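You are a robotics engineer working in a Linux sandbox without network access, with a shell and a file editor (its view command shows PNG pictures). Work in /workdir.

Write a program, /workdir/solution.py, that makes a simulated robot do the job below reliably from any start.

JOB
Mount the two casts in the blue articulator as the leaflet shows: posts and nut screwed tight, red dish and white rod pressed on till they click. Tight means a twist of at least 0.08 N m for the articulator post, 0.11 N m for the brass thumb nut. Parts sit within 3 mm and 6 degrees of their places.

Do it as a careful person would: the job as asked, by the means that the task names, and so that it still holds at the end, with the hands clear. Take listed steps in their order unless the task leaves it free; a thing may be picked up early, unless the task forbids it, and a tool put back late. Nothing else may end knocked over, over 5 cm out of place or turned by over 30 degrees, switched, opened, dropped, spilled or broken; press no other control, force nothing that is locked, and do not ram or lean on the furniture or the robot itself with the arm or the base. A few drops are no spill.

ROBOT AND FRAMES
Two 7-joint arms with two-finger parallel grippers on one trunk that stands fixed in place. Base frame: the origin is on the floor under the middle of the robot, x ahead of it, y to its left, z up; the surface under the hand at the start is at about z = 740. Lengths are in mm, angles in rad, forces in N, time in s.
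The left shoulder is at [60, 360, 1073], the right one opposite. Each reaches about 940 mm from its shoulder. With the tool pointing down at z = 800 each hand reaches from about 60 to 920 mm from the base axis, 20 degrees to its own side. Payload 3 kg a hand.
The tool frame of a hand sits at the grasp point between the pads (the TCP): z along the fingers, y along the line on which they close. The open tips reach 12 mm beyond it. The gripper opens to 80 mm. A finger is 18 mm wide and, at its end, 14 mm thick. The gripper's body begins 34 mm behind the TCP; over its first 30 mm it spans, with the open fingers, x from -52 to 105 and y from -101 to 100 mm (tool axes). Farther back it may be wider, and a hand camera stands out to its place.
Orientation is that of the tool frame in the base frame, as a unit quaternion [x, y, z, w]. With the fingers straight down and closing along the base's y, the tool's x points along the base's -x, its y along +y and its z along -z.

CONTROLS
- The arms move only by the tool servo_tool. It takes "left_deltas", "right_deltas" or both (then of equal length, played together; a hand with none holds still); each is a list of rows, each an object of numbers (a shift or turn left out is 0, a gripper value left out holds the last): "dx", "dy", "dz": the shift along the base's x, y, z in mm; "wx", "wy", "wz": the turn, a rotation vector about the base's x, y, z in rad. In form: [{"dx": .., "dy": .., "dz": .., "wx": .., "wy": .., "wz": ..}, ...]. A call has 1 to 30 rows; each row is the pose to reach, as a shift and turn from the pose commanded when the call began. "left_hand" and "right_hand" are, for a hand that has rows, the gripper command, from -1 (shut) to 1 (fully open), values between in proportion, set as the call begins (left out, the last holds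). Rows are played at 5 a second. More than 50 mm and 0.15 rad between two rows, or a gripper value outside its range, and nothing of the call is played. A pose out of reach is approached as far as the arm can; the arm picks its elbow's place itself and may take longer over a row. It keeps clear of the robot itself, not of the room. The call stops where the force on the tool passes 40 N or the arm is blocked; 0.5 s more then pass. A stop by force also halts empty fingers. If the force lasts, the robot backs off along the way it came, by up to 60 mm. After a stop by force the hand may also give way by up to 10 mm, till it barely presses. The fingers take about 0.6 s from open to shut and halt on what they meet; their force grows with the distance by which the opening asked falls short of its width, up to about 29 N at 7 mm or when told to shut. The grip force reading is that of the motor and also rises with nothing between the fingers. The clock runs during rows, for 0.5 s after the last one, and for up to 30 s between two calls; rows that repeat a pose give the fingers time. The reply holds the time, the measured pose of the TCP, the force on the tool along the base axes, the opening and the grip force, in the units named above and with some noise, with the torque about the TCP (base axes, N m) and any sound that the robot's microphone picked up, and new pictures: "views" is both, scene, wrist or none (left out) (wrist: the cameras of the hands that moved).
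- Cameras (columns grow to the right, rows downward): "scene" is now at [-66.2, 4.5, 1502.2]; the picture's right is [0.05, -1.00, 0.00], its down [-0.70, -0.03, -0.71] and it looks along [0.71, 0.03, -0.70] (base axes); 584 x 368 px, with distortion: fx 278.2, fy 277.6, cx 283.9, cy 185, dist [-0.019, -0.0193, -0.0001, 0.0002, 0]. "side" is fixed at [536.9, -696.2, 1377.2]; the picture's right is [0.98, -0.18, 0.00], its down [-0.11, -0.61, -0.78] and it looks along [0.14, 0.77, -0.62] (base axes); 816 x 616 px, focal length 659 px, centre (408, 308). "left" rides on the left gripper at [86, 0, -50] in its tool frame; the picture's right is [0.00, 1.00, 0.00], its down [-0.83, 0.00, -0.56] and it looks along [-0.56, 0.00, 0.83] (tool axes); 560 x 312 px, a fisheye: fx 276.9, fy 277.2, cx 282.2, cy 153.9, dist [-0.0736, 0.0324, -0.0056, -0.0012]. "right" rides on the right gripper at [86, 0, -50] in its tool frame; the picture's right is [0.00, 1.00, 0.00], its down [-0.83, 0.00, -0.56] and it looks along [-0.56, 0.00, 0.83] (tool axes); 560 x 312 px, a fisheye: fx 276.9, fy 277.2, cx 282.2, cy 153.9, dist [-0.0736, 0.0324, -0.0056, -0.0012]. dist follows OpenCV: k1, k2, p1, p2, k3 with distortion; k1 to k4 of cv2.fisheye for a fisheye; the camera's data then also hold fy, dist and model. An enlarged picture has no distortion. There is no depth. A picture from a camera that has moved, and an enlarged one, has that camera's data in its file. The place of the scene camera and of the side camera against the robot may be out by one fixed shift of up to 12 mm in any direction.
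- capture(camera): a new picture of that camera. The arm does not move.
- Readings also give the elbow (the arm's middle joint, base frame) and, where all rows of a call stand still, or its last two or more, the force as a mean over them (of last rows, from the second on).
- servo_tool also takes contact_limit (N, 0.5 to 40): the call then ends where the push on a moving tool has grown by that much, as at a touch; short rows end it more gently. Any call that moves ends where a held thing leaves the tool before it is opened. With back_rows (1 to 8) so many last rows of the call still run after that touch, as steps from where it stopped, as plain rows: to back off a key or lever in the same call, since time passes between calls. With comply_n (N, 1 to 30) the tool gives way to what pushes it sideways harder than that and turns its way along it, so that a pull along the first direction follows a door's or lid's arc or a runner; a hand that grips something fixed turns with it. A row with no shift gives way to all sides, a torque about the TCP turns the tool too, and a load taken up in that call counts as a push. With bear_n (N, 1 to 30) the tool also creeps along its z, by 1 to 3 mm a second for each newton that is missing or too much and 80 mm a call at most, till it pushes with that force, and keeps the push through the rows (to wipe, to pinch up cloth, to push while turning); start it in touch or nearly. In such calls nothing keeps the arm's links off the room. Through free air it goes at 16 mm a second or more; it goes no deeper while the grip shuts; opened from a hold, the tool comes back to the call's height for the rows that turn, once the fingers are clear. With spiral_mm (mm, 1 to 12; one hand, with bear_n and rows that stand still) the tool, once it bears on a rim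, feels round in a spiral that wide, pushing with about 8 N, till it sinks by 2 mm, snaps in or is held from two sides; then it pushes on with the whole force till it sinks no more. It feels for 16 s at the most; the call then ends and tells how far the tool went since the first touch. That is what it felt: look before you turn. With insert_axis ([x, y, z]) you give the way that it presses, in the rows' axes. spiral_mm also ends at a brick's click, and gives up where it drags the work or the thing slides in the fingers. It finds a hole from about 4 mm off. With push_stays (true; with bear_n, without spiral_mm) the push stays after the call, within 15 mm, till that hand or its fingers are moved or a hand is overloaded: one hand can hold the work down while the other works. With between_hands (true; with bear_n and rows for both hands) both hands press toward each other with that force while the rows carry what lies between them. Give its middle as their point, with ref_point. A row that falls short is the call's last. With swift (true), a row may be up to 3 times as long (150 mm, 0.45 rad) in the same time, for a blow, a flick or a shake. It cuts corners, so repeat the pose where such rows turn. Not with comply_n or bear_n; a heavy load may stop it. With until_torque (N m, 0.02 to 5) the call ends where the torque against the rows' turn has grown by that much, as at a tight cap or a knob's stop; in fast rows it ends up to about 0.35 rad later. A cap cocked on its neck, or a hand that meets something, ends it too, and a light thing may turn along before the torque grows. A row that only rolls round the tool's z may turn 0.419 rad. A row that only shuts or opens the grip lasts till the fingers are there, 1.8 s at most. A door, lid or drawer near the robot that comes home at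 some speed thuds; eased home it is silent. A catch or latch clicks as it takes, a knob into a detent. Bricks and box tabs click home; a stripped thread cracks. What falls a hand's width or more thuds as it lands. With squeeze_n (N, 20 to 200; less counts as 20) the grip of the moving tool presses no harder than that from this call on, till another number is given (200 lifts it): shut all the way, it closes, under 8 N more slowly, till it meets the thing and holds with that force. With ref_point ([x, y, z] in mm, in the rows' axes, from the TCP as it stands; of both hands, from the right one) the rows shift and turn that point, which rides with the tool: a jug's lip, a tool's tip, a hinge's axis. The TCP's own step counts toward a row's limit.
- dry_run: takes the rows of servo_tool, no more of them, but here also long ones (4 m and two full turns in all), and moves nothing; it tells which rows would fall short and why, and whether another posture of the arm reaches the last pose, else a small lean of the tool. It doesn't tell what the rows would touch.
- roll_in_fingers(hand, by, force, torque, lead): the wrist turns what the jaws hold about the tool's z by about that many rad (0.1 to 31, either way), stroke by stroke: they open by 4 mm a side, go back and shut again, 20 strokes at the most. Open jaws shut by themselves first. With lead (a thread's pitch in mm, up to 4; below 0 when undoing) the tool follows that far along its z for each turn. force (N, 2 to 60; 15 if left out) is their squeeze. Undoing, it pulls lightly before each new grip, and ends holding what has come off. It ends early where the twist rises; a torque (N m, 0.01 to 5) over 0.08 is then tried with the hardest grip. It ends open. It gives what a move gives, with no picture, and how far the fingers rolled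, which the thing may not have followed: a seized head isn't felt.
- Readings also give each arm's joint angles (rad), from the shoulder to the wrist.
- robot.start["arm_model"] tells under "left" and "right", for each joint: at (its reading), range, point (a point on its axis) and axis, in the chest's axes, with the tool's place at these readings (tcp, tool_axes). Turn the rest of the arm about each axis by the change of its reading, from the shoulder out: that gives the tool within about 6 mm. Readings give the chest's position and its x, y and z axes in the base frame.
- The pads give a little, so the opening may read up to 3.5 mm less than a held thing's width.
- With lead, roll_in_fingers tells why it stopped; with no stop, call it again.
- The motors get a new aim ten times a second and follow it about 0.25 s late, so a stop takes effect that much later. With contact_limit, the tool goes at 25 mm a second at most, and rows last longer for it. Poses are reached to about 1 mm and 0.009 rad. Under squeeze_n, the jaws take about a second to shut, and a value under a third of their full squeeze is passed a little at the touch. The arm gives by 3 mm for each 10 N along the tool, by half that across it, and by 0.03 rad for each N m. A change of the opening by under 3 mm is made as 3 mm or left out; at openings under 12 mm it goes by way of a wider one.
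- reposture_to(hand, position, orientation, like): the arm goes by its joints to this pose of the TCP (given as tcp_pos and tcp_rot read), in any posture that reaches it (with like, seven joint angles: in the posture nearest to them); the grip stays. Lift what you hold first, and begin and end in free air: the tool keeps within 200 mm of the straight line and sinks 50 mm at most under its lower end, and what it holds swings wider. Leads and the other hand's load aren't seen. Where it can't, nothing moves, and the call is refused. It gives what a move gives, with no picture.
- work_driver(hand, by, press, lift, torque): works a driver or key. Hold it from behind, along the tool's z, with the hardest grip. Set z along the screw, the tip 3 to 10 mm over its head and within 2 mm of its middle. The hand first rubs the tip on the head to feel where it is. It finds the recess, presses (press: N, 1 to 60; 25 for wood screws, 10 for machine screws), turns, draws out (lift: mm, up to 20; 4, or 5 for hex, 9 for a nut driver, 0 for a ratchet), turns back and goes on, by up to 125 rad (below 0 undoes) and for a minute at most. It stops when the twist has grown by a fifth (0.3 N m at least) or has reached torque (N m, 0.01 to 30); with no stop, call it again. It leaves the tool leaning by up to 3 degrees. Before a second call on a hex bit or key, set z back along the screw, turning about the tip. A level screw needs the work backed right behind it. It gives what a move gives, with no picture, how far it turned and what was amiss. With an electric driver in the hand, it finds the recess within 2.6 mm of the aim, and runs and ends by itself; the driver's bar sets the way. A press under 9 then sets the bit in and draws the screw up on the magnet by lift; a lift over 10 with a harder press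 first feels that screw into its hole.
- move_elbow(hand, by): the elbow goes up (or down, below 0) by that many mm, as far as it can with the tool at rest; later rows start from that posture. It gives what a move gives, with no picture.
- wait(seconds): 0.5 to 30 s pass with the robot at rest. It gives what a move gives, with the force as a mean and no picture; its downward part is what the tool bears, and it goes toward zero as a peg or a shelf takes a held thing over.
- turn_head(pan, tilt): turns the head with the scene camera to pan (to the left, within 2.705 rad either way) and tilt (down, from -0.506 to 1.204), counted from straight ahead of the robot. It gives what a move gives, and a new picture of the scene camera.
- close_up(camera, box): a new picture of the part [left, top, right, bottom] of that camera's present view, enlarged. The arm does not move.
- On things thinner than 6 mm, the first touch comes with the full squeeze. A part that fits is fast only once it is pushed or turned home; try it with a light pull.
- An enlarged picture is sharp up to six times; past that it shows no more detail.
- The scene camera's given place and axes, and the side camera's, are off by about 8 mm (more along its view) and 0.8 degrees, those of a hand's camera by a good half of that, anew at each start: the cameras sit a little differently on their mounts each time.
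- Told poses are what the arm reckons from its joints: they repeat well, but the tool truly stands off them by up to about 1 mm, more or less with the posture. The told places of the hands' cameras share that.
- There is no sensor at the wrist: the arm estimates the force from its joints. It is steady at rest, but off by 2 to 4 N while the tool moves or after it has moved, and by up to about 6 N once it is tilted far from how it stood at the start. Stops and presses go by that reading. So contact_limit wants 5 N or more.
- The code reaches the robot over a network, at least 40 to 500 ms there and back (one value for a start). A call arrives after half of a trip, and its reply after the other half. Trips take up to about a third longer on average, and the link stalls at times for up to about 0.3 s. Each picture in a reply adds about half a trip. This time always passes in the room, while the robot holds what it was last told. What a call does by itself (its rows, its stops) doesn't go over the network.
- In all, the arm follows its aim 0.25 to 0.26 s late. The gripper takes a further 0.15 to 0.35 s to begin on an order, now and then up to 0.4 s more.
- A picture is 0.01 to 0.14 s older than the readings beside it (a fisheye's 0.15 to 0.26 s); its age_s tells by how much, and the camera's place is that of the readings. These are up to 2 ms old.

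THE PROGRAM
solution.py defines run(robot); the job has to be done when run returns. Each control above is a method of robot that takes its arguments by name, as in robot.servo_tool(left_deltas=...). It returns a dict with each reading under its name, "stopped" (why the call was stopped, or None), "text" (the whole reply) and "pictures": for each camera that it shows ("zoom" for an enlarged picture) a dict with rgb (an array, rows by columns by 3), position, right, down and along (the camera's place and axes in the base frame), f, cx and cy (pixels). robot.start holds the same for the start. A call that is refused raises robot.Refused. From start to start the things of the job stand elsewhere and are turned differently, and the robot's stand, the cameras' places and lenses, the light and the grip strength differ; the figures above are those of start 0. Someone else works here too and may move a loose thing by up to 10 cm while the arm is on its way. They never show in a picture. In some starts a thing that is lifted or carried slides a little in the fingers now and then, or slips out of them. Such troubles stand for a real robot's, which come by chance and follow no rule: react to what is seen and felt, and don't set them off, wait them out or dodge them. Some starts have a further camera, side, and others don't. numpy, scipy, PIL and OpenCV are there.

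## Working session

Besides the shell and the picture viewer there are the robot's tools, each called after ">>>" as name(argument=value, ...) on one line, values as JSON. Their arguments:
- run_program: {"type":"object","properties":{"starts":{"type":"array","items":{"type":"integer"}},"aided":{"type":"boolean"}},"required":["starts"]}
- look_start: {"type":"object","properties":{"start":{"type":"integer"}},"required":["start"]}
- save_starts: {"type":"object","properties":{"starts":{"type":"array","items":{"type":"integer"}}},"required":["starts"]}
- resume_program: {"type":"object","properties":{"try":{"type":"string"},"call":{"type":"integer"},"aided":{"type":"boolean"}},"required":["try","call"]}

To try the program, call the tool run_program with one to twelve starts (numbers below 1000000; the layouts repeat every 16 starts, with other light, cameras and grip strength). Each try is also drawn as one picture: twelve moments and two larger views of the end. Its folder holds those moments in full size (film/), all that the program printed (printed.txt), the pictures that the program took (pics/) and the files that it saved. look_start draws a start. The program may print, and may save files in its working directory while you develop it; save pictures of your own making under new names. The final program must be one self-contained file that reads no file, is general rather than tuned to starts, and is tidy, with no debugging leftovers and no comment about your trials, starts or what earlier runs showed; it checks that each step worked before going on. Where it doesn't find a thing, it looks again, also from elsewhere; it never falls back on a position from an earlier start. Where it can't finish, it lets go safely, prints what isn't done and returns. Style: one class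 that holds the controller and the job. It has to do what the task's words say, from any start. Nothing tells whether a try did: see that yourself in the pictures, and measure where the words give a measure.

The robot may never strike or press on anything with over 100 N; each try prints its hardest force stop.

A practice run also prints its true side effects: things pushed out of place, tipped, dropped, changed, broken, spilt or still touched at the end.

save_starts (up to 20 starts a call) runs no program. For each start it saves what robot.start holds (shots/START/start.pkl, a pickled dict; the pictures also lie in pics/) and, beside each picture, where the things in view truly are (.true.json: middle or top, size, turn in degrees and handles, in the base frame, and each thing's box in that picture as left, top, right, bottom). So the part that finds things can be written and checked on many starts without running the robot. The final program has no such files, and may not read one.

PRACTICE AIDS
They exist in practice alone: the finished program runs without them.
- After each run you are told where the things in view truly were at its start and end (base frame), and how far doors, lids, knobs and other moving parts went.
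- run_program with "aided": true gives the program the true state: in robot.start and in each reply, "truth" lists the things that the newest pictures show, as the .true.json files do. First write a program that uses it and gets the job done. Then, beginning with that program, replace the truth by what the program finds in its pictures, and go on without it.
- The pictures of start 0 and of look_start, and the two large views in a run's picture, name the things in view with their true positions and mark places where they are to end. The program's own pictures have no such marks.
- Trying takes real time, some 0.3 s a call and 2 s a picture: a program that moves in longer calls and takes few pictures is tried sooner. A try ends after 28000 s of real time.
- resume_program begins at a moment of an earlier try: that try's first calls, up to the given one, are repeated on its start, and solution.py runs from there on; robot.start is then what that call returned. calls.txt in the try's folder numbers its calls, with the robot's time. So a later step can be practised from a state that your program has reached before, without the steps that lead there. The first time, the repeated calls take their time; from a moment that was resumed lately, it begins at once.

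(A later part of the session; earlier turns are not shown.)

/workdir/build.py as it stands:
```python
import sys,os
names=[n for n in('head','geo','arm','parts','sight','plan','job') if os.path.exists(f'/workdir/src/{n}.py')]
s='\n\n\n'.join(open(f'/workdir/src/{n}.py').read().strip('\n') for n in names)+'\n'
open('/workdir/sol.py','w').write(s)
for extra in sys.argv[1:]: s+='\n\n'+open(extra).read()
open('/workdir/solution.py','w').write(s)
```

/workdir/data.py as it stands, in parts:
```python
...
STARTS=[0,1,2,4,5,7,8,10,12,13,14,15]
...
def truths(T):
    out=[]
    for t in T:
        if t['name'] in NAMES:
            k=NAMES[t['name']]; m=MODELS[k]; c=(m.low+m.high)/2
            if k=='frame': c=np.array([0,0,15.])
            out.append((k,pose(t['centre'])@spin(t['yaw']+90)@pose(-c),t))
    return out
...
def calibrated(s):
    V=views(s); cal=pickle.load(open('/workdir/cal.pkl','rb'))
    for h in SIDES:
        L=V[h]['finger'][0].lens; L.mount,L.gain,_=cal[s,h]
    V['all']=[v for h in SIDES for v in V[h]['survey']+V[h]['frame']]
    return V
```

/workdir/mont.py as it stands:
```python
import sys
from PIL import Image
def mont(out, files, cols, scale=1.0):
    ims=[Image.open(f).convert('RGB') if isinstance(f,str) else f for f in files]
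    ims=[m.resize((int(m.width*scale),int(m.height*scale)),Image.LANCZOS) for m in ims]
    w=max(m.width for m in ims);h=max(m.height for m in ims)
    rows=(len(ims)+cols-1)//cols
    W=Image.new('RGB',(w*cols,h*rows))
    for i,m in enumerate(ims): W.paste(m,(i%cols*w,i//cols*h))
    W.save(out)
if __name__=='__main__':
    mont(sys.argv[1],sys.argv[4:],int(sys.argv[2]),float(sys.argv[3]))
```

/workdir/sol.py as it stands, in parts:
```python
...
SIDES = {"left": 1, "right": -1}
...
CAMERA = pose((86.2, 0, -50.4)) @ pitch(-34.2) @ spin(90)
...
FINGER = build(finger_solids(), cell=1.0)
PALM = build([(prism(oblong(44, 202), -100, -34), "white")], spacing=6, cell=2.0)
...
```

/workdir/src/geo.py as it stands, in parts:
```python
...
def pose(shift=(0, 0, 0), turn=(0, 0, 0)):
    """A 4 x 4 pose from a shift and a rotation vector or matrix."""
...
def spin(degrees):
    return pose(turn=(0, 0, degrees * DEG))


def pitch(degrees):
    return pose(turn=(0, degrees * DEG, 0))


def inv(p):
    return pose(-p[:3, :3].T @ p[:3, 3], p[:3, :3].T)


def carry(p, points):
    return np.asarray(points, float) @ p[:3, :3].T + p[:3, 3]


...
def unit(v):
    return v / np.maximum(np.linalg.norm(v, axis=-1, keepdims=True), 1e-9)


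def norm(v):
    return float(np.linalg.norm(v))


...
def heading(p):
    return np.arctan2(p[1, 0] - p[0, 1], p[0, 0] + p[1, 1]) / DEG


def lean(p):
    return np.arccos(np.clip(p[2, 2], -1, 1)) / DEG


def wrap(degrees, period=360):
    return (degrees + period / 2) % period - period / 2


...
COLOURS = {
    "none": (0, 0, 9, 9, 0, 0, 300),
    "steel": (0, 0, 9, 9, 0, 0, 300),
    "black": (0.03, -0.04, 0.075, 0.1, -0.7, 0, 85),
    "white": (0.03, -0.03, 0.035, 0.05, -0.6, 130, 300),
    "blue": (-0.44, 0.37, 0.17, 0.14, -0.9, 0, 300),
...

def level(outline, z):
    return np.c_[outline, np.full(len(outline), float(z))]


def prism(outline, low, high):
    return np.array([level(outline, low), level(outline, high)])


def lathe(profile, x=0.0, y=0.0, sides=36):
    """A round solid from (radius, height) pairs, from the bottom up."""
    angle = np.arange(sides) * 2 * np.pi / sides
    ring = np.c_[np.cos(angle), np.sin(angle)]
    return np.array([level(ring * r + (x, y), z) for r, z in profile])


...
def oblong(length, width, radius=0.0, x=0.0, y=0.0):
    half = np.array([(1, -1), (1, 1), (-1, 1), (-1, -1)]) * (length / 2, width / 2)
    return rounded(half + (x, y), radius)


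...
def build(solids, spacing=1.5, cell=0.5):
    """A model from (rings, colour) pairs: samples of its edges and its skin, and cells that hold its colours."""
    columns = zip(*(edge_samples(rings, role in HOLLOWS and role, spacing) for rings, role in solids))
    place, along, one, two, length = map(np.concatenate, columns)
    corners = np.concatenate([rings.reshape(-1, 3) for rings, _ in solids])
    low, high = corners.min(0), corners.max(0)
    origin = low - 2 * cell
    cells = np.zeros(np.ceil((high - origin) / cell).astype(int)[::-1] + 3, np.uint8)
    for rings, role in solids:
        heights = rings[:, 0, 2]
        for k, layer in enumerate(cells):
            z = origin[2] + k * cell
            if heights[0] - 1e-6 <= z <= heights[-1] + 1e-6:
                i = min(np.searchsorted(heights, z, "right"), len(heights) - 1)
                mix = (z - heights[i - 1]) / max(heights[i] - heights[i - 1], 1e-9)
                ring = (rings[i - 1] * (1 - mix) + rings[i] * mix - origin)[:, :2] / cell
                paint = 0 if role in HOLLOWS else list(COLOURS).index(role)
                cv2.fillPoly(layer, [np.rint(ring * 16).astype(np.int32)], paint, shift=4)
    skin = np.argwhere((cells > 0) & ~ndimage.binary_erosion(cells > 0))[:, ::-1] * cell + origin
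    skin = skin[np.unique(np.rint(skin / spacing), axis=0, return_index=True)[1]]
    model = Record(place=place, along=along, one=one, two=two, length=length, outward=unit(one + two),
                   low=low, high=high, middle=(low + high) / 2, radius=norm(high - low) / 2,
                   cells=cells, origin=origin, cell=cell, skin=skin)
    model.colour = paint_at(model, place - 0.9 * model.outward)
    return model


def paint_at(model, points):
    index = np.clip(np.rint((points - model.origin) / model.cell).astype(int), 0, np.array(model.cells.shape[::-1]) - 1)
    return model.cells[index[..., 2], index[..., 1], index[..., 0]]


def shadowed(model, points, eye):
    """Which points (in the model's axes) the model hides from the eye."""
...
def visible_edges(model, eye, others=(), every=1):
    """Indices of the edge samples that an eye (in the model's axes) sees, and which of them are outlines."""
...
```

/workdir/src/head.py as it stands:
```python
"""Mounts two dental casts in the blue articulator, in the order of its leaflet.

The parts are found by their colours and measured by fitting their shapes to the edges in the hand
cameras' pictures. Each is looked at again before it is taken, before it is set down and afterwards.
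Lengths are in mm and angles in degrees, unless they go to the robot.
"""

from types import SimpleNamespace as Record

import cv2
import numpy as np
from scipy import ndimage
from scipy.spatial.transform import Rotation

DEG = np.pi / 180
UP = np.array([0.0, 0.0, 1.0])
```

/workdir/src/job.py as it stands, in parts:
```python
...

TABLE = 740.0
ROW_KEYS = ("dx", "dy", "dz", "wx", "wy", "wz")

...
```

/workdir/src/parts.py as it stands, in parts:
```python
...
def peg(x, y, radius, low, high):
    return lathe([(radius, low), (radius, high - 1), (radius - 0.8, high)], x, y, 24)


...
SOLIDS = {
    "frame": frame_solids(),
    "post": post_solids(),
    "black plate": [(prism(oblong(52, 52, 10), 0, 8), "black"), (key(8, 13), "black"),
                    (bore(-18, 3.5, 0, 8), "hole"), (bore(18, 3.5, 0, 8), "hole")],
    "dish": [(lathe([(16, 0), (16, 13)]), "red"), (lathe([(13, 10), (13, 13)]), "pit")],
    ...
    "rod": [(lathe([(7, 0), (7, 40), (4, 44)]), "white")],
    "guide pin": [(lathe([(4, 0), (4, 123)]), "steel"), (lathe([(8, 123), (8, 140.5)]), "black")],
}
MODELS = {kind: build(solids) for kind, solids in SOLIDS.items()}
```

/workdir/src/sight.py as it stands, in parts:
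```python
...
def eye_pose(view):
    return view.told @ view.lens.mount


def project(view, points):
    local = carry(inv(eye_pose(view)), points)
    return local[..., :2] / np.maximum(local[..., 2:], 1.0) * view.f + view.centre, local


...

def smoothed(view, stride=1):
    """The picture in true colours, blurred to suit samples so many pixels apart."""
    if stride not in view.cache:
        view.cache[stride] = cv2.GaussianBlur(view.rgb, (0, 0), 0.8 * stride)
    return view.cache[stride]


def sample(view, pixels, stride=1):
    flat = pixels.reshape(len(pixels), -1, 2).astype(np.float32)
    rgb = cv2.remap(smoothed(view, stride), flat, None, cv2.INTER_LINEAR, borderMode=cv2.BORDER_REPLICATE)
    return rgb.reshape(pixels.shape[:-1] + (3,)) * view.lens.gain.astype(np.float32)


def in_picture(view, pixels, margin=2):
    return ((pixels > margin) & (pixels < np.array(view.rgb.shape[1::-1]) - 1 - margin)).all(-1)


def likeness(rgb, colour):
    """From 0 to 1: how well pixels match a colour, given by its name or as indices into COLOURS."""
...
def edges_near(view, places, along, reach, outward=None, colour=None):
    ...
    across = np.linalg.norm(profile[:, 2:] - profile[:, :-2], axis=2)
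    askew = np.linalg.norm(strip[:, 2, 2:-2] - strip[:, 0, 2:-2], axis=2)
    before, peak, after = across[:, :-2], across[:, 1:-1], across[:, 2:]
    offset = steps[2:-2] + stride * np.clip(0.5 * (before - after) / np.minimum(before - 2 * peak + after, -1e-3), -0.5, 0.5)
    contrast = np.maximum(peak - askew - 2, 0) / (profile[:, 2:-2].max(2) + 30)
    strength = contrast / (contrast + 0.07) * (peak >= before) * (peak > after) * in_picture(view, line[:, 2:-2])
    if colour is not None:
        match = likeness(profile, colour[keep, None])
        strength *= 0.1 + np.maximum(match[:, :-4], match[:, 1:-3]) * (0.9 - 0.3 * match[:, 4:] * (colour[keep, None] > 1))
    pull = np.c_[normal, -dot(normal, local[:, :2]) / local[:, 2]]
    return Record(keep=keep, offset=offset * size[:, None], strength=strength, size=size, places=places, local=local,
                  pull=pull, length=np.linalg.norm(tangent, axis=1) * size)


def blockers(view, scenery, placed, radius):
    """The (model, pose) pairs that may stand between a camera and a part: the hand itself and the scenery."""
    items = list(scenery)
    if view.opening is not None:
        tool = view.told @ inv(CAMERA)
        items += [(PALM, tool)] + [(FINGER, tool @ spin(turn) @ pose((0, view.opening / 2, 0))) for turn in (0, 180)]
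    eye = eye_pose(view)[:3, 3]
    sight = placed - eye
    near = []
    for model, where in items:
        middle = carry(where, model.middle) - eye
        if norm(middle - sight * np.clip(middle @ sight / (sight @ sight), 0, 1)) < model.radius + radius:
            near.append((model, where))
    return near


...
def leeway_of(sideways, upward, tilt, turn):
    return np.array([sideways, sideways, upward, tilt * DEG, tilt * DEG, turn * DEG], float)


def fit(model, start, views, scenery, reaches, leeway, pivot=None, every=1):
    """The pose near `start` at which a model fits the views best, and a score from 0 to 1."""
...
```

View /workdir/pics/a.png

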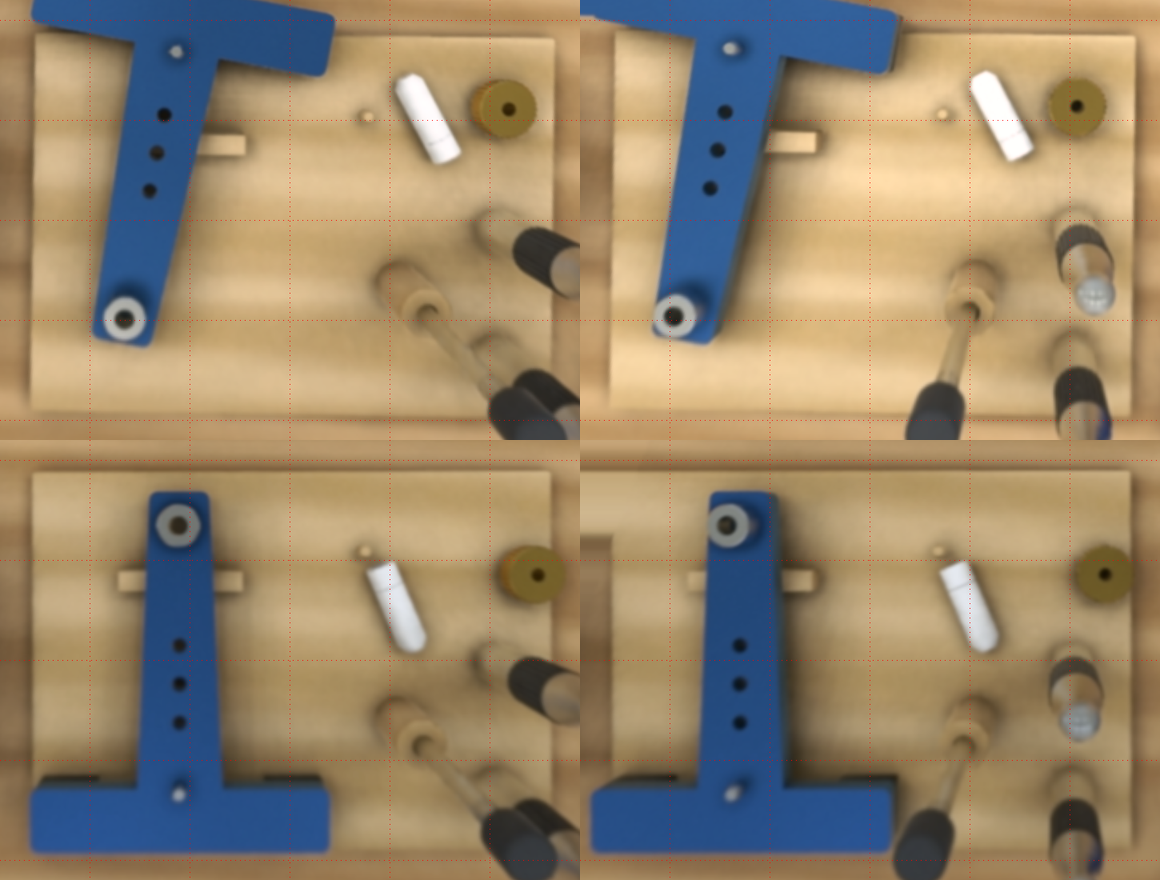

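```bash
cd /workdir && python - <<'E'
s=open('src/parts.py').read()
s=s.replace('''(lathe([(8, 123), (8, 140.5)]), "black")],
}
MODELS = {kind: build(solids) for kind, solids in SOLIDS.items()}''','''(lathe([(8, 123), (8, 140.5)]), "black")],
}
BOARDS = {
    "cast board": [(prism(oblong(190, 270), 0, 8), "grey")],
    "parts board": [(prism(oblong(190, 260), 0, 8), "wood"), (prism(oblong(10, 60, 0, -40, -55), 8, 20), "wood"),
                    (peg(-55, 35, 2.6, 8, 16), "wood"), (lathe([(11, 8), (11, 50)], 28, 52), "wood")],
}
PIN_HOLDER = (28, 52, 8)
MODELS = {kind: build(solids) for kind, solids in SOLIDS.items()}
MODELS.update({kind: build(solids, spacing=4, cell=1.0) for kind, solids in BOARDS.items()})

# After how many degrees about its z a part looks the same; 0 for a round one.
PERIOD = {**dict.fromkeys(MODELS, 360), "black plate": 180, "orange plate": 180, "cast board": 180,
          **dict.fromkeys(("post", "dish", "nut", "rod", "guide pin"), 0)}''')
open('src/parts.py','w').write(s)
s=open('src/geo.py').read()
s=s.replace('''    model.colour = paint_at(model, place - 0.9 * model.outward)
''','''    model.colour = paint_at(model, place - 0.9 * model.outward)
    model.tinted = skin[paint_at(model, skin) > STEEL]
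''').replace('''

def level(outline''','''STEEL = list(COLOURS).index("steel")


def level(outline''',1)
open('src/geo.py','w').write(s)
s=open('src/head.py').read()
s=s.replace('UP = np.array([0.0, 0.0, 1.0])','UP = np.array([0.0, 0.0, 1.0])\nTABLE = 740.0')
open('src/head.py','w').write(s)
s=open('src/job.py').read().replace('TABLE = 740.0\n','')
open('src/job.py','w').write(s)
s=open('src/sight.py').read()
s=s.replace('''    items = list(scenery)
    if view.opening is not None:
        tool = view.told @ inv(CAMERA)
        items += [(PALM, tool)] + [(FINGER, tool @ spin(turn) @ pose((0, view.opening / 2, 0))) for turn in (0, 180)]
    eye = eye_pose(view)[:3, 3]
    sight = placed - eye
    near = []
    for model, where in items:''','''    eye = eye_pose(view)[:3, 3]
    sight = placed - eye
    near = []
    for model, where in list(scenery) + own_hand(view):''')
s=s.replace('''def smoothed(view''','''def own_hand(view):
    """The (model, pose) pairs of the hand that carries the camera."""
    if view.opening is None:
        return []
    tool = view.told @ inv(CAMERA)
    return [(PALM, tool)] + [(FINGER, tool @ spin(turn) @ pose((0, view.opening / 2, 0))) for turn in (0, 180)]


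def smoothed(view''').replace('"""The picture in true colours, blurred','"""The picture, blurred')
s=s.replace("(colour[keep, None] > 1)","(colour[keep, None] > STEEL)")
open('src/sight.py','w').write(s)
s=open('build.py').read().replace("'sight','plan'","'sight','find','plan'")
open('build.py','w').write(s)
E
cat > src/find.py <<'E'
# ---------------------------------------------------------------- finding things

GRID = 2.0


def tint_picture(view, colours):
    """Two channels: how well each pixel matches one of the colours, and whether it sees past the hand."""
    if colours not in view.cache:
        clear = np.ones(view.rgb.shape[:2], np.float32)
        for model, where in own_hand(view):
            pixels, local = project(view, carry(where, model.skin))
            cv2.fillConvexPoly(clear, cv2.convexHull(pixels[local[:, 2] > 10].astype(np.int32)), 0)
        rgb = smoothed(view) * view.lens.gain.astype(np.float32)
        view.cache[colours] = np.dstack([np.max([likeness(rgb, c) for c in colours], axis=0) * clear, clear])
    return view.cache[colours]


def plan_views(views, colours, height, area):
    """Each view's tint picture as it falls on a level plane; rows run along y and columns along x."""
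    corner, size = area[0], np.ceil((area[1] - area[0]) / GRID).astype(int)
    plane = np.array([[GRID, 0, corner[0]], [0, GRID, corner[1]], [0, 0, height], [0, 0, 1]])
    maps = []
    for view in views:
        lens = np.array([[view.f, 0, view.centre[0]], [0, view.f, view.centre[1]], [0, 0, 1]])
        maps.append(cv2.warpPerspective(tint_picture(view, colours), lens @ inv(eye_pose(view))[:3] @ plane,
                                        tuple(map(int, size)), flags=cv2.INTER_LINEAR | cv2.WARP_INVERSE_MAP))
    return np.array(maps)


def square(middle, half):
    return np.array([middle[:2] - half, middle[:2] + half])


def stencil(points):
    """A filter that rewards the outline of the points being filled, and its surroundings being empty."""
    half = int(np.linalg.norm(points, axis=1).max() / GRID) + 7
    inside = np.zeros((2 * half + 1,) * 2, np.uint8)
    cells = np.rint(points / GRID).astype(int) + half
    inside[cells[:, 1], cells[:, 0]] = 1
    inside = cv2.morphologyEx(inside, cv2.MORPH_CLOSE, np.ones((3, 3), np.uint8))
    distance = cv2.distanceTransform(1 - inside, cv2.DIST_L2, 3)
    around = (distance > 2) & (distance <= 6)
    return (inside / inside.sum() - 0.7 * around / around.sum()).astype(np.float32)


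def rests(kind, unusual):
    """How a part may lie, as (turn, height of its lowest point over the table)."""
    if kind == "frame" or kind in BOARDS:
        return [] if unusual else [(np.eye(4), -0.0)]
    slender = kind in ("post", "rod", "guide pin")
    if not unusual:
        return [(pitch(tilt), 6.0) for tilt in ((0, 90) if slender else (0,))]
    tilts = (20, 70, 110, 180) if slender else (8, 180) if kind == "bow" else (20, 42, 90, 145, 180)
    return [(pitch(tilt) @ spin(way), 2.0) for tilt in tilts
            for way in range(0, 1 if tilt == 180 else PERIOD[kind] or 1, 90 if tilt >= 90 else 45)]


def guesses(kind, views, area, unusual=False, places=4):
    """Rough poses of a part in an area, from its colours alone; the likeliest first."""
    model = MODELS[kind]
    colours = tuple(np.unique(paint_at(model, model.tinted)))
    maps, found = {}, []
    for rest, height in rests(kind, unusual):
        rest = pose((0, 0, TABLE + height - carry(rest, model.skin)[:, 2].min())) @ rest
        points = carry(rest, model.tinted)
        middle = points.mean(0)
        layer = 4 * round(middle[2] / 4)
        if layer not in maps:
            tint, cover = np.moveaxis(plan_views(views, colours, layer, area).sum(0), -1, 0)
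            maps[layer] = tint / np.maximum(cover, 1.2)
        period = PERIOD[kind] if lean(rest) % 180 < 1 else 360
        turns = int(np.ceil(period * DEG * model.radius / (24 if unusual else 16))) if period else 1
        for yaw in np.arange(turns) * period / turns:
            turned = spin(yaw) @ pose(-middle * (1, 1, 0))
            match = cv2.filter2D(maps[layer], -1, stencil(carry(turned, points)[:, :2]), borderType=cv2.BORDER_CONSTANT)
            for _ in range(places):
                _, best, _, cell = cv2.minMaxLoc(match)
                if best > 0.15:
                    found.append((best, pose(np.r_[area[0] + np.array(cell) * GRID, 0]) @ turned @ rest))
                cv2.circle(match, cell, 12, 0, -1)
    return sorted(found, key=lambda guess: -guess[0])


def views_of(views, point, most):
    """The views that show a point best."""
    def merit(view):
        pixel, local = project(view, point)
        return local[2] / view.f * (1 + (np.abs(pixel - view.centre).max() / view.centre[0]) ** 4)
    return sorted([view for view in views if in_picture(view, project(view, point)[0], 5)], key=merit)[:most]


def agreement(model, where, views, scenery):
    """From 0 to 1: how much of a model's visible skin has its colour in the views."""
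    total = count = 0.0
    for view in views:
        eye = eye_pose(view)[:3, 3]
        points = model.tinted[::len(model.tinted) // 400 + 1]
        local_eye = carry(inv(where), eye)
        points = points[~shadowed(model, points + unit(local_eye - points), local_eye)]
        for other, placed in blockers(view, scenery, carry(where, model.middle), model.radius):
            points = points[~shadowed(other, carry(inv(placed) @ where, points), carry(inv(placed), eye))]
        pixels = project(view, carry(where, points))[0]
        shown = in_picture(view, pixels)
        if shown.any():
            total += likeness(sample(view, pixels[shown, None])[:, 0], paint_at(model, points[shown])).sum()
            count += shown.sum()
    return total / (count + 5)


def judged(kind, start, views, scenery, reaches, leeway, most=4, every=1):
    """A part fitted to the views, with its score by edges and colours together."""
    model = MODELS[kind]
    views = views_of(views, carry(start, model.middle), most)
    where, edges = fit(model, start, views, scenery, reaches, leeway, every=every)
    return Record(pose=where, edges=edges, score=edges * np.sqrt(agreement(model, where, views, scenery)))


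def best_fit(kind, starts, views, scenery):
    """Fits many rough poses coarsely and ever fewer of them finely. Returns the best, or None."""
    flat = kind == "frame" or kind in BOARDS
    stages = (((10, 6), 3, 3, 8), ((5, 3), 3, 2, 3), ((3, 2, 1.5), 4, 1, 1))
    fits = []
    for reaches, most, every, keep in stages:
        leeway = leeway_of(6, 1, 0.2, 10) if flat else leeway_of(6, 4, 6, 10)
        fits = sorted((judged(kind, start, views, scenery, reaches, leeway, most, every) for start in starts),
                      key=lambda one: -one.score)[:keep]
        starts = [one.pose for one in fits]
    return fits[0] if fits else None


def find(kind, views, area, scenery, unusual=False):
    """The best pose of a part in an area that the scenery doesn't already take up, or None."""
    middle = MODELS[kind].middle
    starts, crowd = [], []
    for _, guess in guesses(kind, views, area, unusual):
        place = carry(guess, middle)
        taken = any(norm((carry(where, model.middle) - place)[:2]) < (model.high - model.low)[:2].min() / 2 < 40
                    for model, where in scenery)
        if not taken and sum(norm(place - other) < 30 for other in crowd) < (90 if unusual else 18):
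            starts.append(guess)
            crowd.append(place)
        if len(starts) == (100 if unusual else 28):
            break
    return best_fit(kind, starts, views, scenery)
E
python build.py && cat > t16.py <<'E'
from data import *
order=['frame','bow','cast board','orange plate','bite record','dish','lower cast','upper cast','black plate','nut','guide pin','post','post','rod']
out={}
for s in map(int,sys.argv[1:] or STARTS):
    V=calibrated(s); T=truths(V['truth']); F=T[0][1][:3,3]; area=np.array([F[:2]-(280,520),F[:2]+(200,520)])
    views=[v for h in SIDES for v in V[h]['survey']+V[h]['frame'][:2]]
    sc=[]; line=''; t0=time.time(); out[s]=[]
    for k in order:
        t=time.time(); r=find(k,views,area,sc); 
        tt=[(norm(carry(r.pose,MODELS[k].middle)-x['centre']),x,W) for kk,W,x in T if kk==k] if r else []
        if tt:
            e,x,W=min(tt,key=lambda a:a[0]); ye=wrap(heading(r.pose)-heading(W),PERIOD[k]) if PERIOD[k] else 0
            bad=e>3.5 or abs(ye)>4 or abs(lean(r.pose)-x['tilt'])>6
            line+=f" {k[:5]} {r.edges:.2f}/{r.score:.2f}"+(f" BAD({e:.0f},{ye:.0f},{lean(r.pose):.0f}/{x['tilt']})" if bad else '')
            if bad:
                r2=find(k,views,area,sc,True); e=norm(carry(r2.pose,MODELS[k].middle)-x['centre']); ye=wrap(heading(r2.pose)-heading(W),PERIOD[k]) if PERIOD[k] else 0
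                line+=f"->{r2.score:.2f}({e:.0f},{ye:.0f},{lean(r2.pose):.0f})"
                if r2.score>r.score: r=r2
        else: line+=f" {k[:5]} {r and round(r.score,2)}"
        if r: sc.append((MODELS[k],r.pose)); out[s].append((k,r.pose))
    print(s,'%.0fs'%(time.time()-t0),line,flush=True)
pickle.dump(out,open('found.pkl','wb'))
E
python t16.py
```

```text
0 21s  frame 0.50/0.46 bow 0.50/0.46 cast  0.19 orang 0.38/0.33 BAD(3,-2,6/0)->0.33(3,-2,6) bite  0.62/0.58 dish 0.53/0.47 lower 0.39/0.37 upper 0.49/0.46 black 0.59/0.57 nut 0.29/0.27 guide 0.31/0.27 post 0.20/0.17 BAD(390,0,86/0)->0.42(2,0,0) post 0.20/0.17 BAD(390,0,86/0)->0.38(63,0,2) rod 0.56/0.51
1 18s  frame 0.44/0.40 bow 0.55/0.51 cast  0.16 orang 0.48/0.39 bite  0.61/0.57 dish 0.44/0.40 lower 0.36/0.34 upper 0.50/0.48 black 0.57/0.56 nut 0.42/0.36 BAD(1,0,6/0)->0.37(1,0,5) guide 0.41/0.37 post 0.24/0.22 BAD(366,0,93/0)->0.49(1,0,0) post 0.24/0.22 BAD(366,0,93/0)->0.38(62,0,0) rod 0.77/0.74
2 18s  frame 0.44/0.40 bow 0.54/0.49 cast  0.32 orang 0.48/0.39 bite  0.59/0.55 dish 0.43/0.38 lower 0.41/0.40 upper 0.45/0.43 black 0.61/0.60 nut 0.29/0.26 BAD(2,0,29/44)->0.37(1,0,46) guide 0.31/0.28 post 0.23/0.22 BAD(379,0,84/0)->0.42(1,0,0) post 0.23/0.22 BAD(379,0,84/0)->0.38(62,0,0) rod 0.58/0.52
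4 14s  frame 0.43/0.39 bow 0.60/0.55 cast  0.32 orang 0.48/0.39 bite  0.61/0.56 dish 0.37/0.32 lower 0.36/0.34 upper 0.51/0.47 black 0.65/0.64 nut 0.43/0.38 guide 0.37/0.33 post 0.45/0.39 post 0.45/0.39 rod 0.73/0.67
5 17s  frame 0.45/0.41 bow 0.49/0.44 cast  0.24 orang 0.49/0.39 bite  0.61/0.58 dish 0.47/0.42 lower 0.34/0.32 upper 0.47/0.43 black 0.59/0.57 nut 0.34/0.30 guide 0.32/0.29 post 0.20/0.19 BAD(287,0,93/0)->0.39(62,0,1) post 0.20/0.19 BAD(287,0,93/0)->0.19(383,0,63) rod 0.64/0.61
7 19s  frame 0.43/0.39 bow 0.66/0.62 cast  0.31 orang 0.45/0.37 bite  0.54/0.50 dish 0.37/0.33 lower 0.34/0.32 upper 0.47/0.45 BAD(4,-0,2/0)->0.45(4,-0,2) black 0.53/0.51 nut 0.40/0.35 guide 0.37/0.34 post 0.55/0.50 post 0.48/0.44 rod 0.64/0.60
8 23s  frame 0.41/0.38 bow 0.54/0.50 cast  0.29 orang 0.42/0.34 bite  0.58/0.54 dish 0.47/0.42 lower 0.37/0.35 upper 0.21/0.14 BAD(9,1,5/44)->0.31(2,0,45) black 0.58/0.57 nut 0.21/0.18 BAD(2,0,6/40)->0.31(2,0,41) guide 0.38/0.35 post 0.24/0.22 BAD(383,0,82/0)->0.39(1,0,0) post 0.24/0.22 BAD(383,0,82/0)->0.38(63,0,0) rod 0.64/0.59
10 15s  frame 0.46/0.42 bow 0.53/0.50 cast  0.23 orang 0.46/0.37 bite  0.68/0.64 dish 0.48/0.43 lower 0.40/0.38 upper 0.56/0.53 black 0.63/0.62 nut 0.39/0.35 guide 0.42/0.39 post 0.48/0.42 post 0.25/0.24 BAD(381,0,84/0)->0.24(375,0,67) rod 0.80/0.79
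12 20s  frame 0.43/0.38 bow 0.54/0.49 cast  0.45 orang 0.45/0.35 bite  0.66/0.61 dish 0.36/0.29 lower 0.35/0.32 upper 0.50/0.46 black 0.68/0.67 nut 0.22/0.18 BAD(2,0,8/44)->0.39(3,0,47) guide 0.35/0.30 BAD(344,0,85/0)->0.21(285,0,70) post 0.25/0.22 BAD(385,0,82/0)->0.37(3,0,1) post 0.25/0.22 BAD(385,0,82/0)->0.23(372,0,31) rod 0.56/0.52
13 14s  frame 0.52/0.47 bow 0.55/0.51 cast  0.3 orang 0.48/0.40 bite  0.63/0.59 dish 0.53/0.48 lower 0.39/0.36 upper 0.46/0.43 black 0.67/0.64 nut 0.42/0.37 guide 0.31/0.28 post 0.48/0.41 post 0.44/0.39 rod 0.74/0.72
14 17s  frame 0.45/0.41 bow 0.61/0.57 cast  0.33 orang 0.49/0.41 bite  0.66/0.62 dish 0.46/0.41 lower 0.43/0.40 upper 0.57/0.54 black 0.58/0.57 nut 0.38/0.34 BAD(3,0,6/0)->0.34(3,0,6) guide 0.36/0.33 post 0.53/0.47 post 0.21/0.19 BAD(382,0,85/0)->0.37(61,0,0) rod 0.58/0.53
15 17s  frame 0.46/0.41 bow 0.56/0.51 cast  0.27 orang 0.48/0.39 bite  0.62/0.58 dish 0.44/0.39 lower 0.38/0.36 upper 0.52/0.50 black 0.61/0.60 nut 0.43/0.38 guide 0.39/0.36 post 0.24/0.22 BAD(372,0,88/0)->0.44(1,0,0) post 0.24/0.22 BAD(372,0,88/0)->0.24(376,0,67) rod 0.72/0.69
```

```bash
cd /workdir && python - <<'E'
s=open('src/find.py').read()
a=s.index('def guesses'); b=s.index('def views_of')
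s=s[:a]+'''def guesses(kind, views, area, unusual, places=4):
    """For each way in which a part may lie, its rough poses in an area, from its colours alone; the likeliest first."""
    model = MODELS[kind]
    colours = tuple(np.unique(paint_at(model, model.tinted)))
    maps = {}
    for rest, height in rests(kind, unusual):
        rest = pose((0, 0, TABLE + height - carry(rest, model.skin)[:, 2].min())) @ rest
        points = carry(rest, model.tinted)
        middle = points.mean(0)
        layer = 4 * round(middle[2] / 4)
        if layer not in maps:
            tint, cover = np.moveaxis(plan_views(views, colours, layer, area).sum(0), -1, 0)
            maps[layer] = tint / np.maximum(cover, 1.2)
        period = PERIOD[kind] if lean(rest) % 180 < 1 else 360
        turns = int(np.ceil(period * DEG * model.radius / (24 if unusual else 16))) if period else 1
        found = []
        for yaw in np.arange(turns) * period / turns:
            turned = spin(yaw) @ pose(-middle * (1, 1, 0))
            match = cv2.filter2D(maps[layer], -1, stencil(carry(turned, points)[:, :2]), borderType=cv2.BORDER_CONSTANT)
            for _ in range(places):
                _, best, _, cell = cv2.minMaxLoc(match)
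                if best > 0.12:
                    found.append((best, pose(np.r_[area[0] + np.array(cell) * GRID, 0]) @ turned @ rest))
                cv2.circle(match, cell, 12, 0, -1)
        yield [guess for _, guess in sorted(found, key=lambda one: -one[0])]


'''+s[b:]
a=s.index('def agreement'); b=s.index('def best_fit')
s=s[:a]+'''def agreement(model, where, views, scenery):
    """From 0 to 1: how much of a model's visible skin has its colour, and how little of its surroundings have."""
    inside, outside = [np.zeros(5)], [np.zeros(5)]
    for view in views:
        eye = carry(inv(where), eye_pose(view)[:3, 3])
        others = [(m, inv(p) @ where) for m, p in blockers(view, scenery, carry(where, model.middle), model.radius)]
        skin = model.tinted[::len(model.tinted) // 400 + 1]
        skin = skin[~shadowed(model, skin + unit(eye - skin), eye)]
        for other, into in others:
            skin = skin[~shadowed(other, carry(into, skin), carry(into, eye))]
        index, outline = visible_edges(model, eye, others, 2)
        index = index[outline & (model.colour[index] > STEEL)]
        rim = model.place[index] + 4 * model.outward[index]
        free = ~shadowed(model, rim, eye) & ~shadowed(model, rim + 300 * unit(rim - eye), eye)
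        for points, colour, into in ((skin, paint_at(model, skin), inside), (rim[free], model.colour[index[free]], outside)):
            pixels = project(view, carry(where, points))[0]
            shown = in_picture(view, pixels)
            if shown.any():
                into.append(likeness(sample(view, pixels[shown, None])[:, 0], colour[shown]))
    return np.sqrt(np.concatenate(inside).mean()) * (1 - 0.6 * np.concatenate(outside).mean())


def judged(kind, start, views, scenery, reaches, leeway, most=4, every=1):
    """A part fitted to the views, with its score by edges and colours together."""
    model = MODELS[kind]
    views = views_of(views, carry(start, model.middle), most)
    where, edges = fit(model, start, views, scenery, reaches, leeway, every=every)
    return Record(pose=where, edges=edges, score=edges * agreement(model, where, views, scenery))


'''+s[b:]
a=s.index('def find(')
s=s[:a]+'''def find(kind, views, area, scenery, unusual=False):
    """The best pose of a part in an area, away from the things already known there, or None."""
    middle = MODELS[kind].middle
    known = [(carry(where, model.middle), (model.high - model.low)[:2].min() / 2) for model, where in scenery]
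    starts = []
    for group in guesses(kind, views, area, unusual):
        places = []
        for guess in group:
            place = carry(guess, middle)
            taken = kind not in BOARDS and any(norm((place - other)[:2]) < size < 40 for other, size in known)
            if not taken and len(places) < (8 if unusual else 26) and sum(norm(place - p) < 30 for p in places) < 18:
                starts.append(guess)
                places.append(place)
    return best_fit(kind, starts, views, scenery)


def find_any_way(kind, views, area, scenery):
    """Like find, but where the usual ways of lying fit poorly it also tries the part tilted and toppled."""
    usual = find(kind, views, area, scenery)
    if usual and usual.score > 0.28 and abs(wrap(lean(usual.pose), 90)) < 4:
        return usual
    if usual and usual.score > 0.25:
        area = square(carry(usual.pose, MODELS[kind].middle), MODELS[kind].radius + 30)
    other = find(kind, views, area, scenery, unusual=True)
    return other if other and (not usual or other.score > 1.05 * usual.score) else usual
'''
open('src/find.py','w').write(s)
E
python build.py && cat > t16.py <<'E'
from data import *
order=['frame','bow','orange plate','bite record','dish','lower cast','upper cast','black plate','nut','post','post','guide pin','rod','cast board','parts board']
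out={}
for s in map(int,sys.argv[1:] or STARTS):
    V=calibrated(s); T=truths(V['truth']); F=T[0][1][:3,3]; area=np.array([F[:2]-(280,520),F[:2]+(200,520)])
    views=[v for h in SIDES for v in V[h]['survey']+V[h]['frame'][:2]]
    sc=[]; line=''; t0=time.time(); out[s]=[]
    for k in order:
        t=time.time()
        if k=='parts board':
            P=dict(out[s])['guide pin'][:3,3]; r=best_fit(k,[pose((P[0],P[1],TABLE+8))@spin(a)@pose(-np.array(PIN_HOLDER)) for a in range(0,360,6)],views,sc)
        else: r=find_any_way(k,views,area,sc)
        tt=[(norm(carry(r.pose,MODELS[k].middle)-x['centre']),x,W) for kk,W,x in T if kk==k] if r else []
        if tt:
            e,x,W=min(tt,key=lambda a:a[0]); ye=wrap(heading(r.pose)-heading(W),PERIOD[k]) if PERIOD[k] else 0
            bad=e>3.5 or abs(ye)>4 or abs(lean(r.pose)-x['tilt'])>6
            line+=f" {k[:3]} {r.score:.2f}"+(f" BAD({e:.0f},{ye:.0f},{lean(r.pose):.0f}/{x['tilt']})" if bad else '')
        else: line+=f" {k[:5]} {r and round(r.score,2)} {carry(inv(T[0][1]),r.pose[:3,3]).round()} {wrap(heading(r.pose)-heading(T[0][1]),PERIOD[k]):.0f}"
        if r: sc.append((MODELS[k],r.pose)); out[s].append((k,r.pose))
    print(s,'%.0fs'%(time.time()-t0),line,flush=True)
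pickle.dump(out,open('found.pkl','wb'))
E
python t16.py
```

```text
0 21s  fra 0.45 bow 0.45 ora 0.33 BAD(3,-2,6/0) bit 0.58 dis 0.47 low 0.36 upp 0.45 bla 0.50 nut 0.25 pos 0.40 pos 0.37 gui 0.29 BAD(4,0,1/1) rod 0.51 cast  0.19 [-34. 229.  -1.] 3 parts 0.14 [ -26. -233.   -0.] 0
1 18s  fra 0.40 bow 0.50 ora 0.39 bit 0.56 dis 0.41 low 0.34 upp 0.47 bla 0.49 nut 0.35 BAD(1,0,6/0) pos 0.48 pos 0.38 gui 0.37 rod 0.74 cast  0.19 [-49. 236.  -1.] -0 parts 0.14 [ -50. -234.   -2.] -0
2 25s  fra 0.40 bow 0.47 ora 0.39 bit 0.55 dis 0.38 low 0.40 upp 0.42 bla 0.53 nut 0.36 pos 0.37 pos 0.27 BAD(7,0,178/0) gui 0.34 rod 0.52 cast  0.37 [-50. 235.  -0.] -0 parts 0.16 [ -50. -234.   -1.] 0
4 18s  fra 0.39 bow 0.53 ora 0.39 bit 0.56 dis 0.31 low 0.34 upp 0.43 bla 0.55 nut 0.37 pos 0.39 pos 0.39 gui 0.38 rod 0.66 cast  0.32 [-28. 241.  -1.] -2 parts 0.16 [ -42. -228.   -1.] -2
5 26s  fra 0.41 bow 0.43 ora 0.39 bit 0.57 dis 0.41 low 0.32 upp 0.43 bla 0.50 nut 0.30 pos 0.39 pos 0.24 BAD(8,0,175/0) gui 0.35 rod 0.60 cast  0.27 [-49. 234.  -1.] -0 parts 0.13 [ -49. -234.    0.] -0
7 18s  fra 0.39 bow 0.59 ora 0.37 bit 0.50 dis 0.36 low 0.32 upp 0.44 BAD(4,-0,2/0) bla 0.44 nut 0.33 pos 0.50 pos 0.43 gui 0.39 rod 0.59 cast  0.32 [-37. 245.  -0.] 1 parts 0.17 [ -31. -225.   -1.] 1
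8 29s  fra 0.37 bow 0.48 ora 0.34 bit 0.54 dis 0.42 low 0.35 upp 0.30 bla 0.49 nut 0.30 pos 0.39 pos 0.17 BAD(383,0,82/0) gui 0.33 rod 0.59 cast  0.31 [-23. 245.  -1.] -2 parts 0.1 [ -41. -225.   -1.] -2
10 23s  fra 0.42 bow 0.47 ora 0.37 bit 0.64 dis 0.44 low 0.38 upp 0.52 bla 0.54 nut 0.31 pos 0.42 pos 0.33 gui 0.37 rod 0.79 cast  0.23 [-50. 236.  -0.] 0 parts 0.15 [ -50. -234.   -2.] 0
12 22s  fra 0.38 bow 0.47 ora 0.35 bit 0.60 dis 0.32 BAD(1,0,174/0) low 0.32 upp 0.45 bla 0.58 nut 0.39 pos 0.37 pos 0.17 BAD(385,0,82/0) gui 0.28 rod 0.51 cast  0.48 [-22. 244.  -0.] -4 parts 0.11 [ -55. -225.   -1.] -4
13 19s  fra 0.47 bow 0.50 ora 0.40 bit 0.58 dis 0.48 low 0.36 upp 0.42 bla 0.57 nut 0.35 pos 0.41 pos 0.39 gui 0.35 rod 0.72 cast  0.34 [ -6. 245.  -1.] -1 parts 0.16 [ -13. -225.   -1.] -1
14 20s  fra 0.41 bow 0.55 ora 0.41 bit 0.62 dis 0.46 BAD(1,0,148/26) low 0.40 upp 0.53 bla 0.49 nut 0.32 BAD(3,0,6/0) pos 0.47 pos 0.35 gui 0.37 rod 0.53 cast  0.34 [-46. 237.  -1.] 1 parts 0.14 [ -37. -233.   -1.] 1
15 19s  fra 0.41 bow 0.49 ora 0.39 bit 0.58 dis 0.41 low 0.36 upp 0.49 bla 0.50 nut 0.35 pos 0.44 pos 0.20 BAD(376,0,30/0) gui 0.33 rod 0.68 cast  0.28 [-65. 231.  -1.] 1 parts 0.13 [ -49. -234.   -1.] 0
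```

```bash
cd /workdir && python - <<'E'
s=open('src/find.py').read()
s=s.replace("def guesses(kind, views, area, unusual, places=4):","def guesses(kind, views, area, unusual):").replace("for _ in range(places):","for _ in range(max(4, 20 // turns)):")
s=s.replace('''    return Record(pose=where, edges=edges, score=edges * agreement(model, where, views, scenery))''','''    odds = 0.8 if lean(where) > 120 else 1.0
    return Record(pose=where, edges=edges, score=odds * edges * agreement(model, where, views, scenery))''')
open('src/find.py','w').write(s)
E
python build.py && python t16.py 2 5 8 12 14 15
```

```text
2 27s  fra 0.40 bow 0.47 ora 0.39 bit 0.55 dis 0.38 low 0.40 upp 0.42 bla 0.53 nut 0.36 pos 0.42 pos 0.37 gui 0.34 rod 0.52 cast  0.37 [-50. 235.  -0.] -0 parts 0.16 [ -50. -234.   -1.] 0
5 28s  fra 0.41 bow 0.43 ora 0.39 bit 0.57 dis 0.41 low 0.32 upp 0.43 bla 0.50 nut 0.30 pos 0.39 pos 0.33 gui 0.33 rod 0.60 cast  0.27 [-49. 234.  -1.] -0 parts 0.13 [ -49. -234.    0.] -0
8 32s  fra 0.37 bow 0.48 ora 0.34 bit 0.54 dis 0.42 low 0.35 upp 0.30 bla 0.49 nut 0.30 pos 0.39 pos 0.36 gui 0.37 rod 0.59 cast  0.31 [-23. 245.  -1.] -2 parts 0.1 [ -41. -225.   -1.] -2
12 23s  fra 0.38 bow 0.47 ora 0.35 bit 0.60 dis 0.27 low 0.32 upp 0.45 bla 0.58 nut 0.39 pos 0.37 pos 0.34 gui 0.33 rod 0.51 cast  0.48 [-22. 244.  -0.] -4 parts 0.12 [ -55. -225.   -1.] -4
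14 22s  fra 0.41 bow 0.55 ora 0.41 bit 0.62 dis 0.40 low 0.40 upp 0.53 bla 0.49 nut 0.32 BAD(3,0,6/0) pos 0.47 pos 0.35 gui 0.37 rod 0.53 cast  0.34 [-46. 237.  -1.] 1 parts 0.14 [ -37. -233.   -1.] 1
15 20s  fra 0.41 bow 0.49 ora 0.39 bit 0.58 dis 0.41 low 0.36 upp 0.49 bla 0.50 nut 0.35 pos 0.44 pos 0.30 gui 0.33 rod 0.68 cast  0.28 [-65. 231.  -1.] 1 parts 0.13 [ -49. -234.   -1.] 0
```

```bash
cd /workdir
grep -h -i "roll" runs/00[789]_start11/printed.txt | cut -c1-520 | head -12; grep -h roll runs/009_start11/calls.txt | head; ls runs/009_start11 runs/009_start11/film
```

```text
roll t92 [738.9  74.9 832.6] F [-0.82, 1.02, 0.02] w 31.5 0.0 | stops so far: 1, the hardest at 40 N / fingers rolled: 12.601 / strokes: 5
roll t126 [738.3  74.4 831.6] F [0.16, 1.76, -0.09] w 31.3 0.2 | stops so far: 1, the hardest at 40 N / fingers rolled: 5.969 / strokes: 4 / stopped: the twist at the wrist rose to the torque asked for
roll t160 [738.9  74.6 831.3] F [0.74, 0.73, 1.21] w 31.5 0.0 | stops so far: 1, the hardest at 40 N / fingers rolled: 0.035 / strokes: 2 / stopped: the twist at the wrist rose to the torque asked for
roll t182 [739.2  74.4 830.8] F [-0.08, 1.13, 0.2] w 31.5 0.1 | stops so far: 1, the hardest at 40 N / fingers rolled: 0.035 / strokes: 2 / stopped: the twist at the wrist rose to the torque asked for
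roll t281 [758.3 182.8 861.3] F [-0.52, 1.39, 1.21] w 0.0 19.6 | stops so far: 2, the hardest at 40 N / fingers rolled: 3.665 / strokes: 2 / stopped: the grip shut on nothing
roll t283 [758.3 182.8 861.3] F [-0.52, 1.38, 1.2] w 0.0 19.8 | stops so far: 2, the hardest at 40 N / fingers rolled: 0.0 / strokes: 0 / stopped: the jaws are shut, and hold nothing
27 91.5 s roll_in_fingers
28 125.9 s roll_in_fingers
42 159.6 s roll_in_fingers
51 182.1 s roll_in_fingers
86 281.1 s roll_in_fingers
87 283.3 s roll_in_fingers
runs/009_start11:
calls.txt
film
film.png
pics
printed.txt
solution.py

runs/009_start11/film:
00_127s.png
01_160s.png
02_182s.png
03_215s.png
04_240s.png
05_286s.png
06_322s.png
07_358s.png
08_385s.png
09_441s.png
10_468s.png
11_472s.png
```

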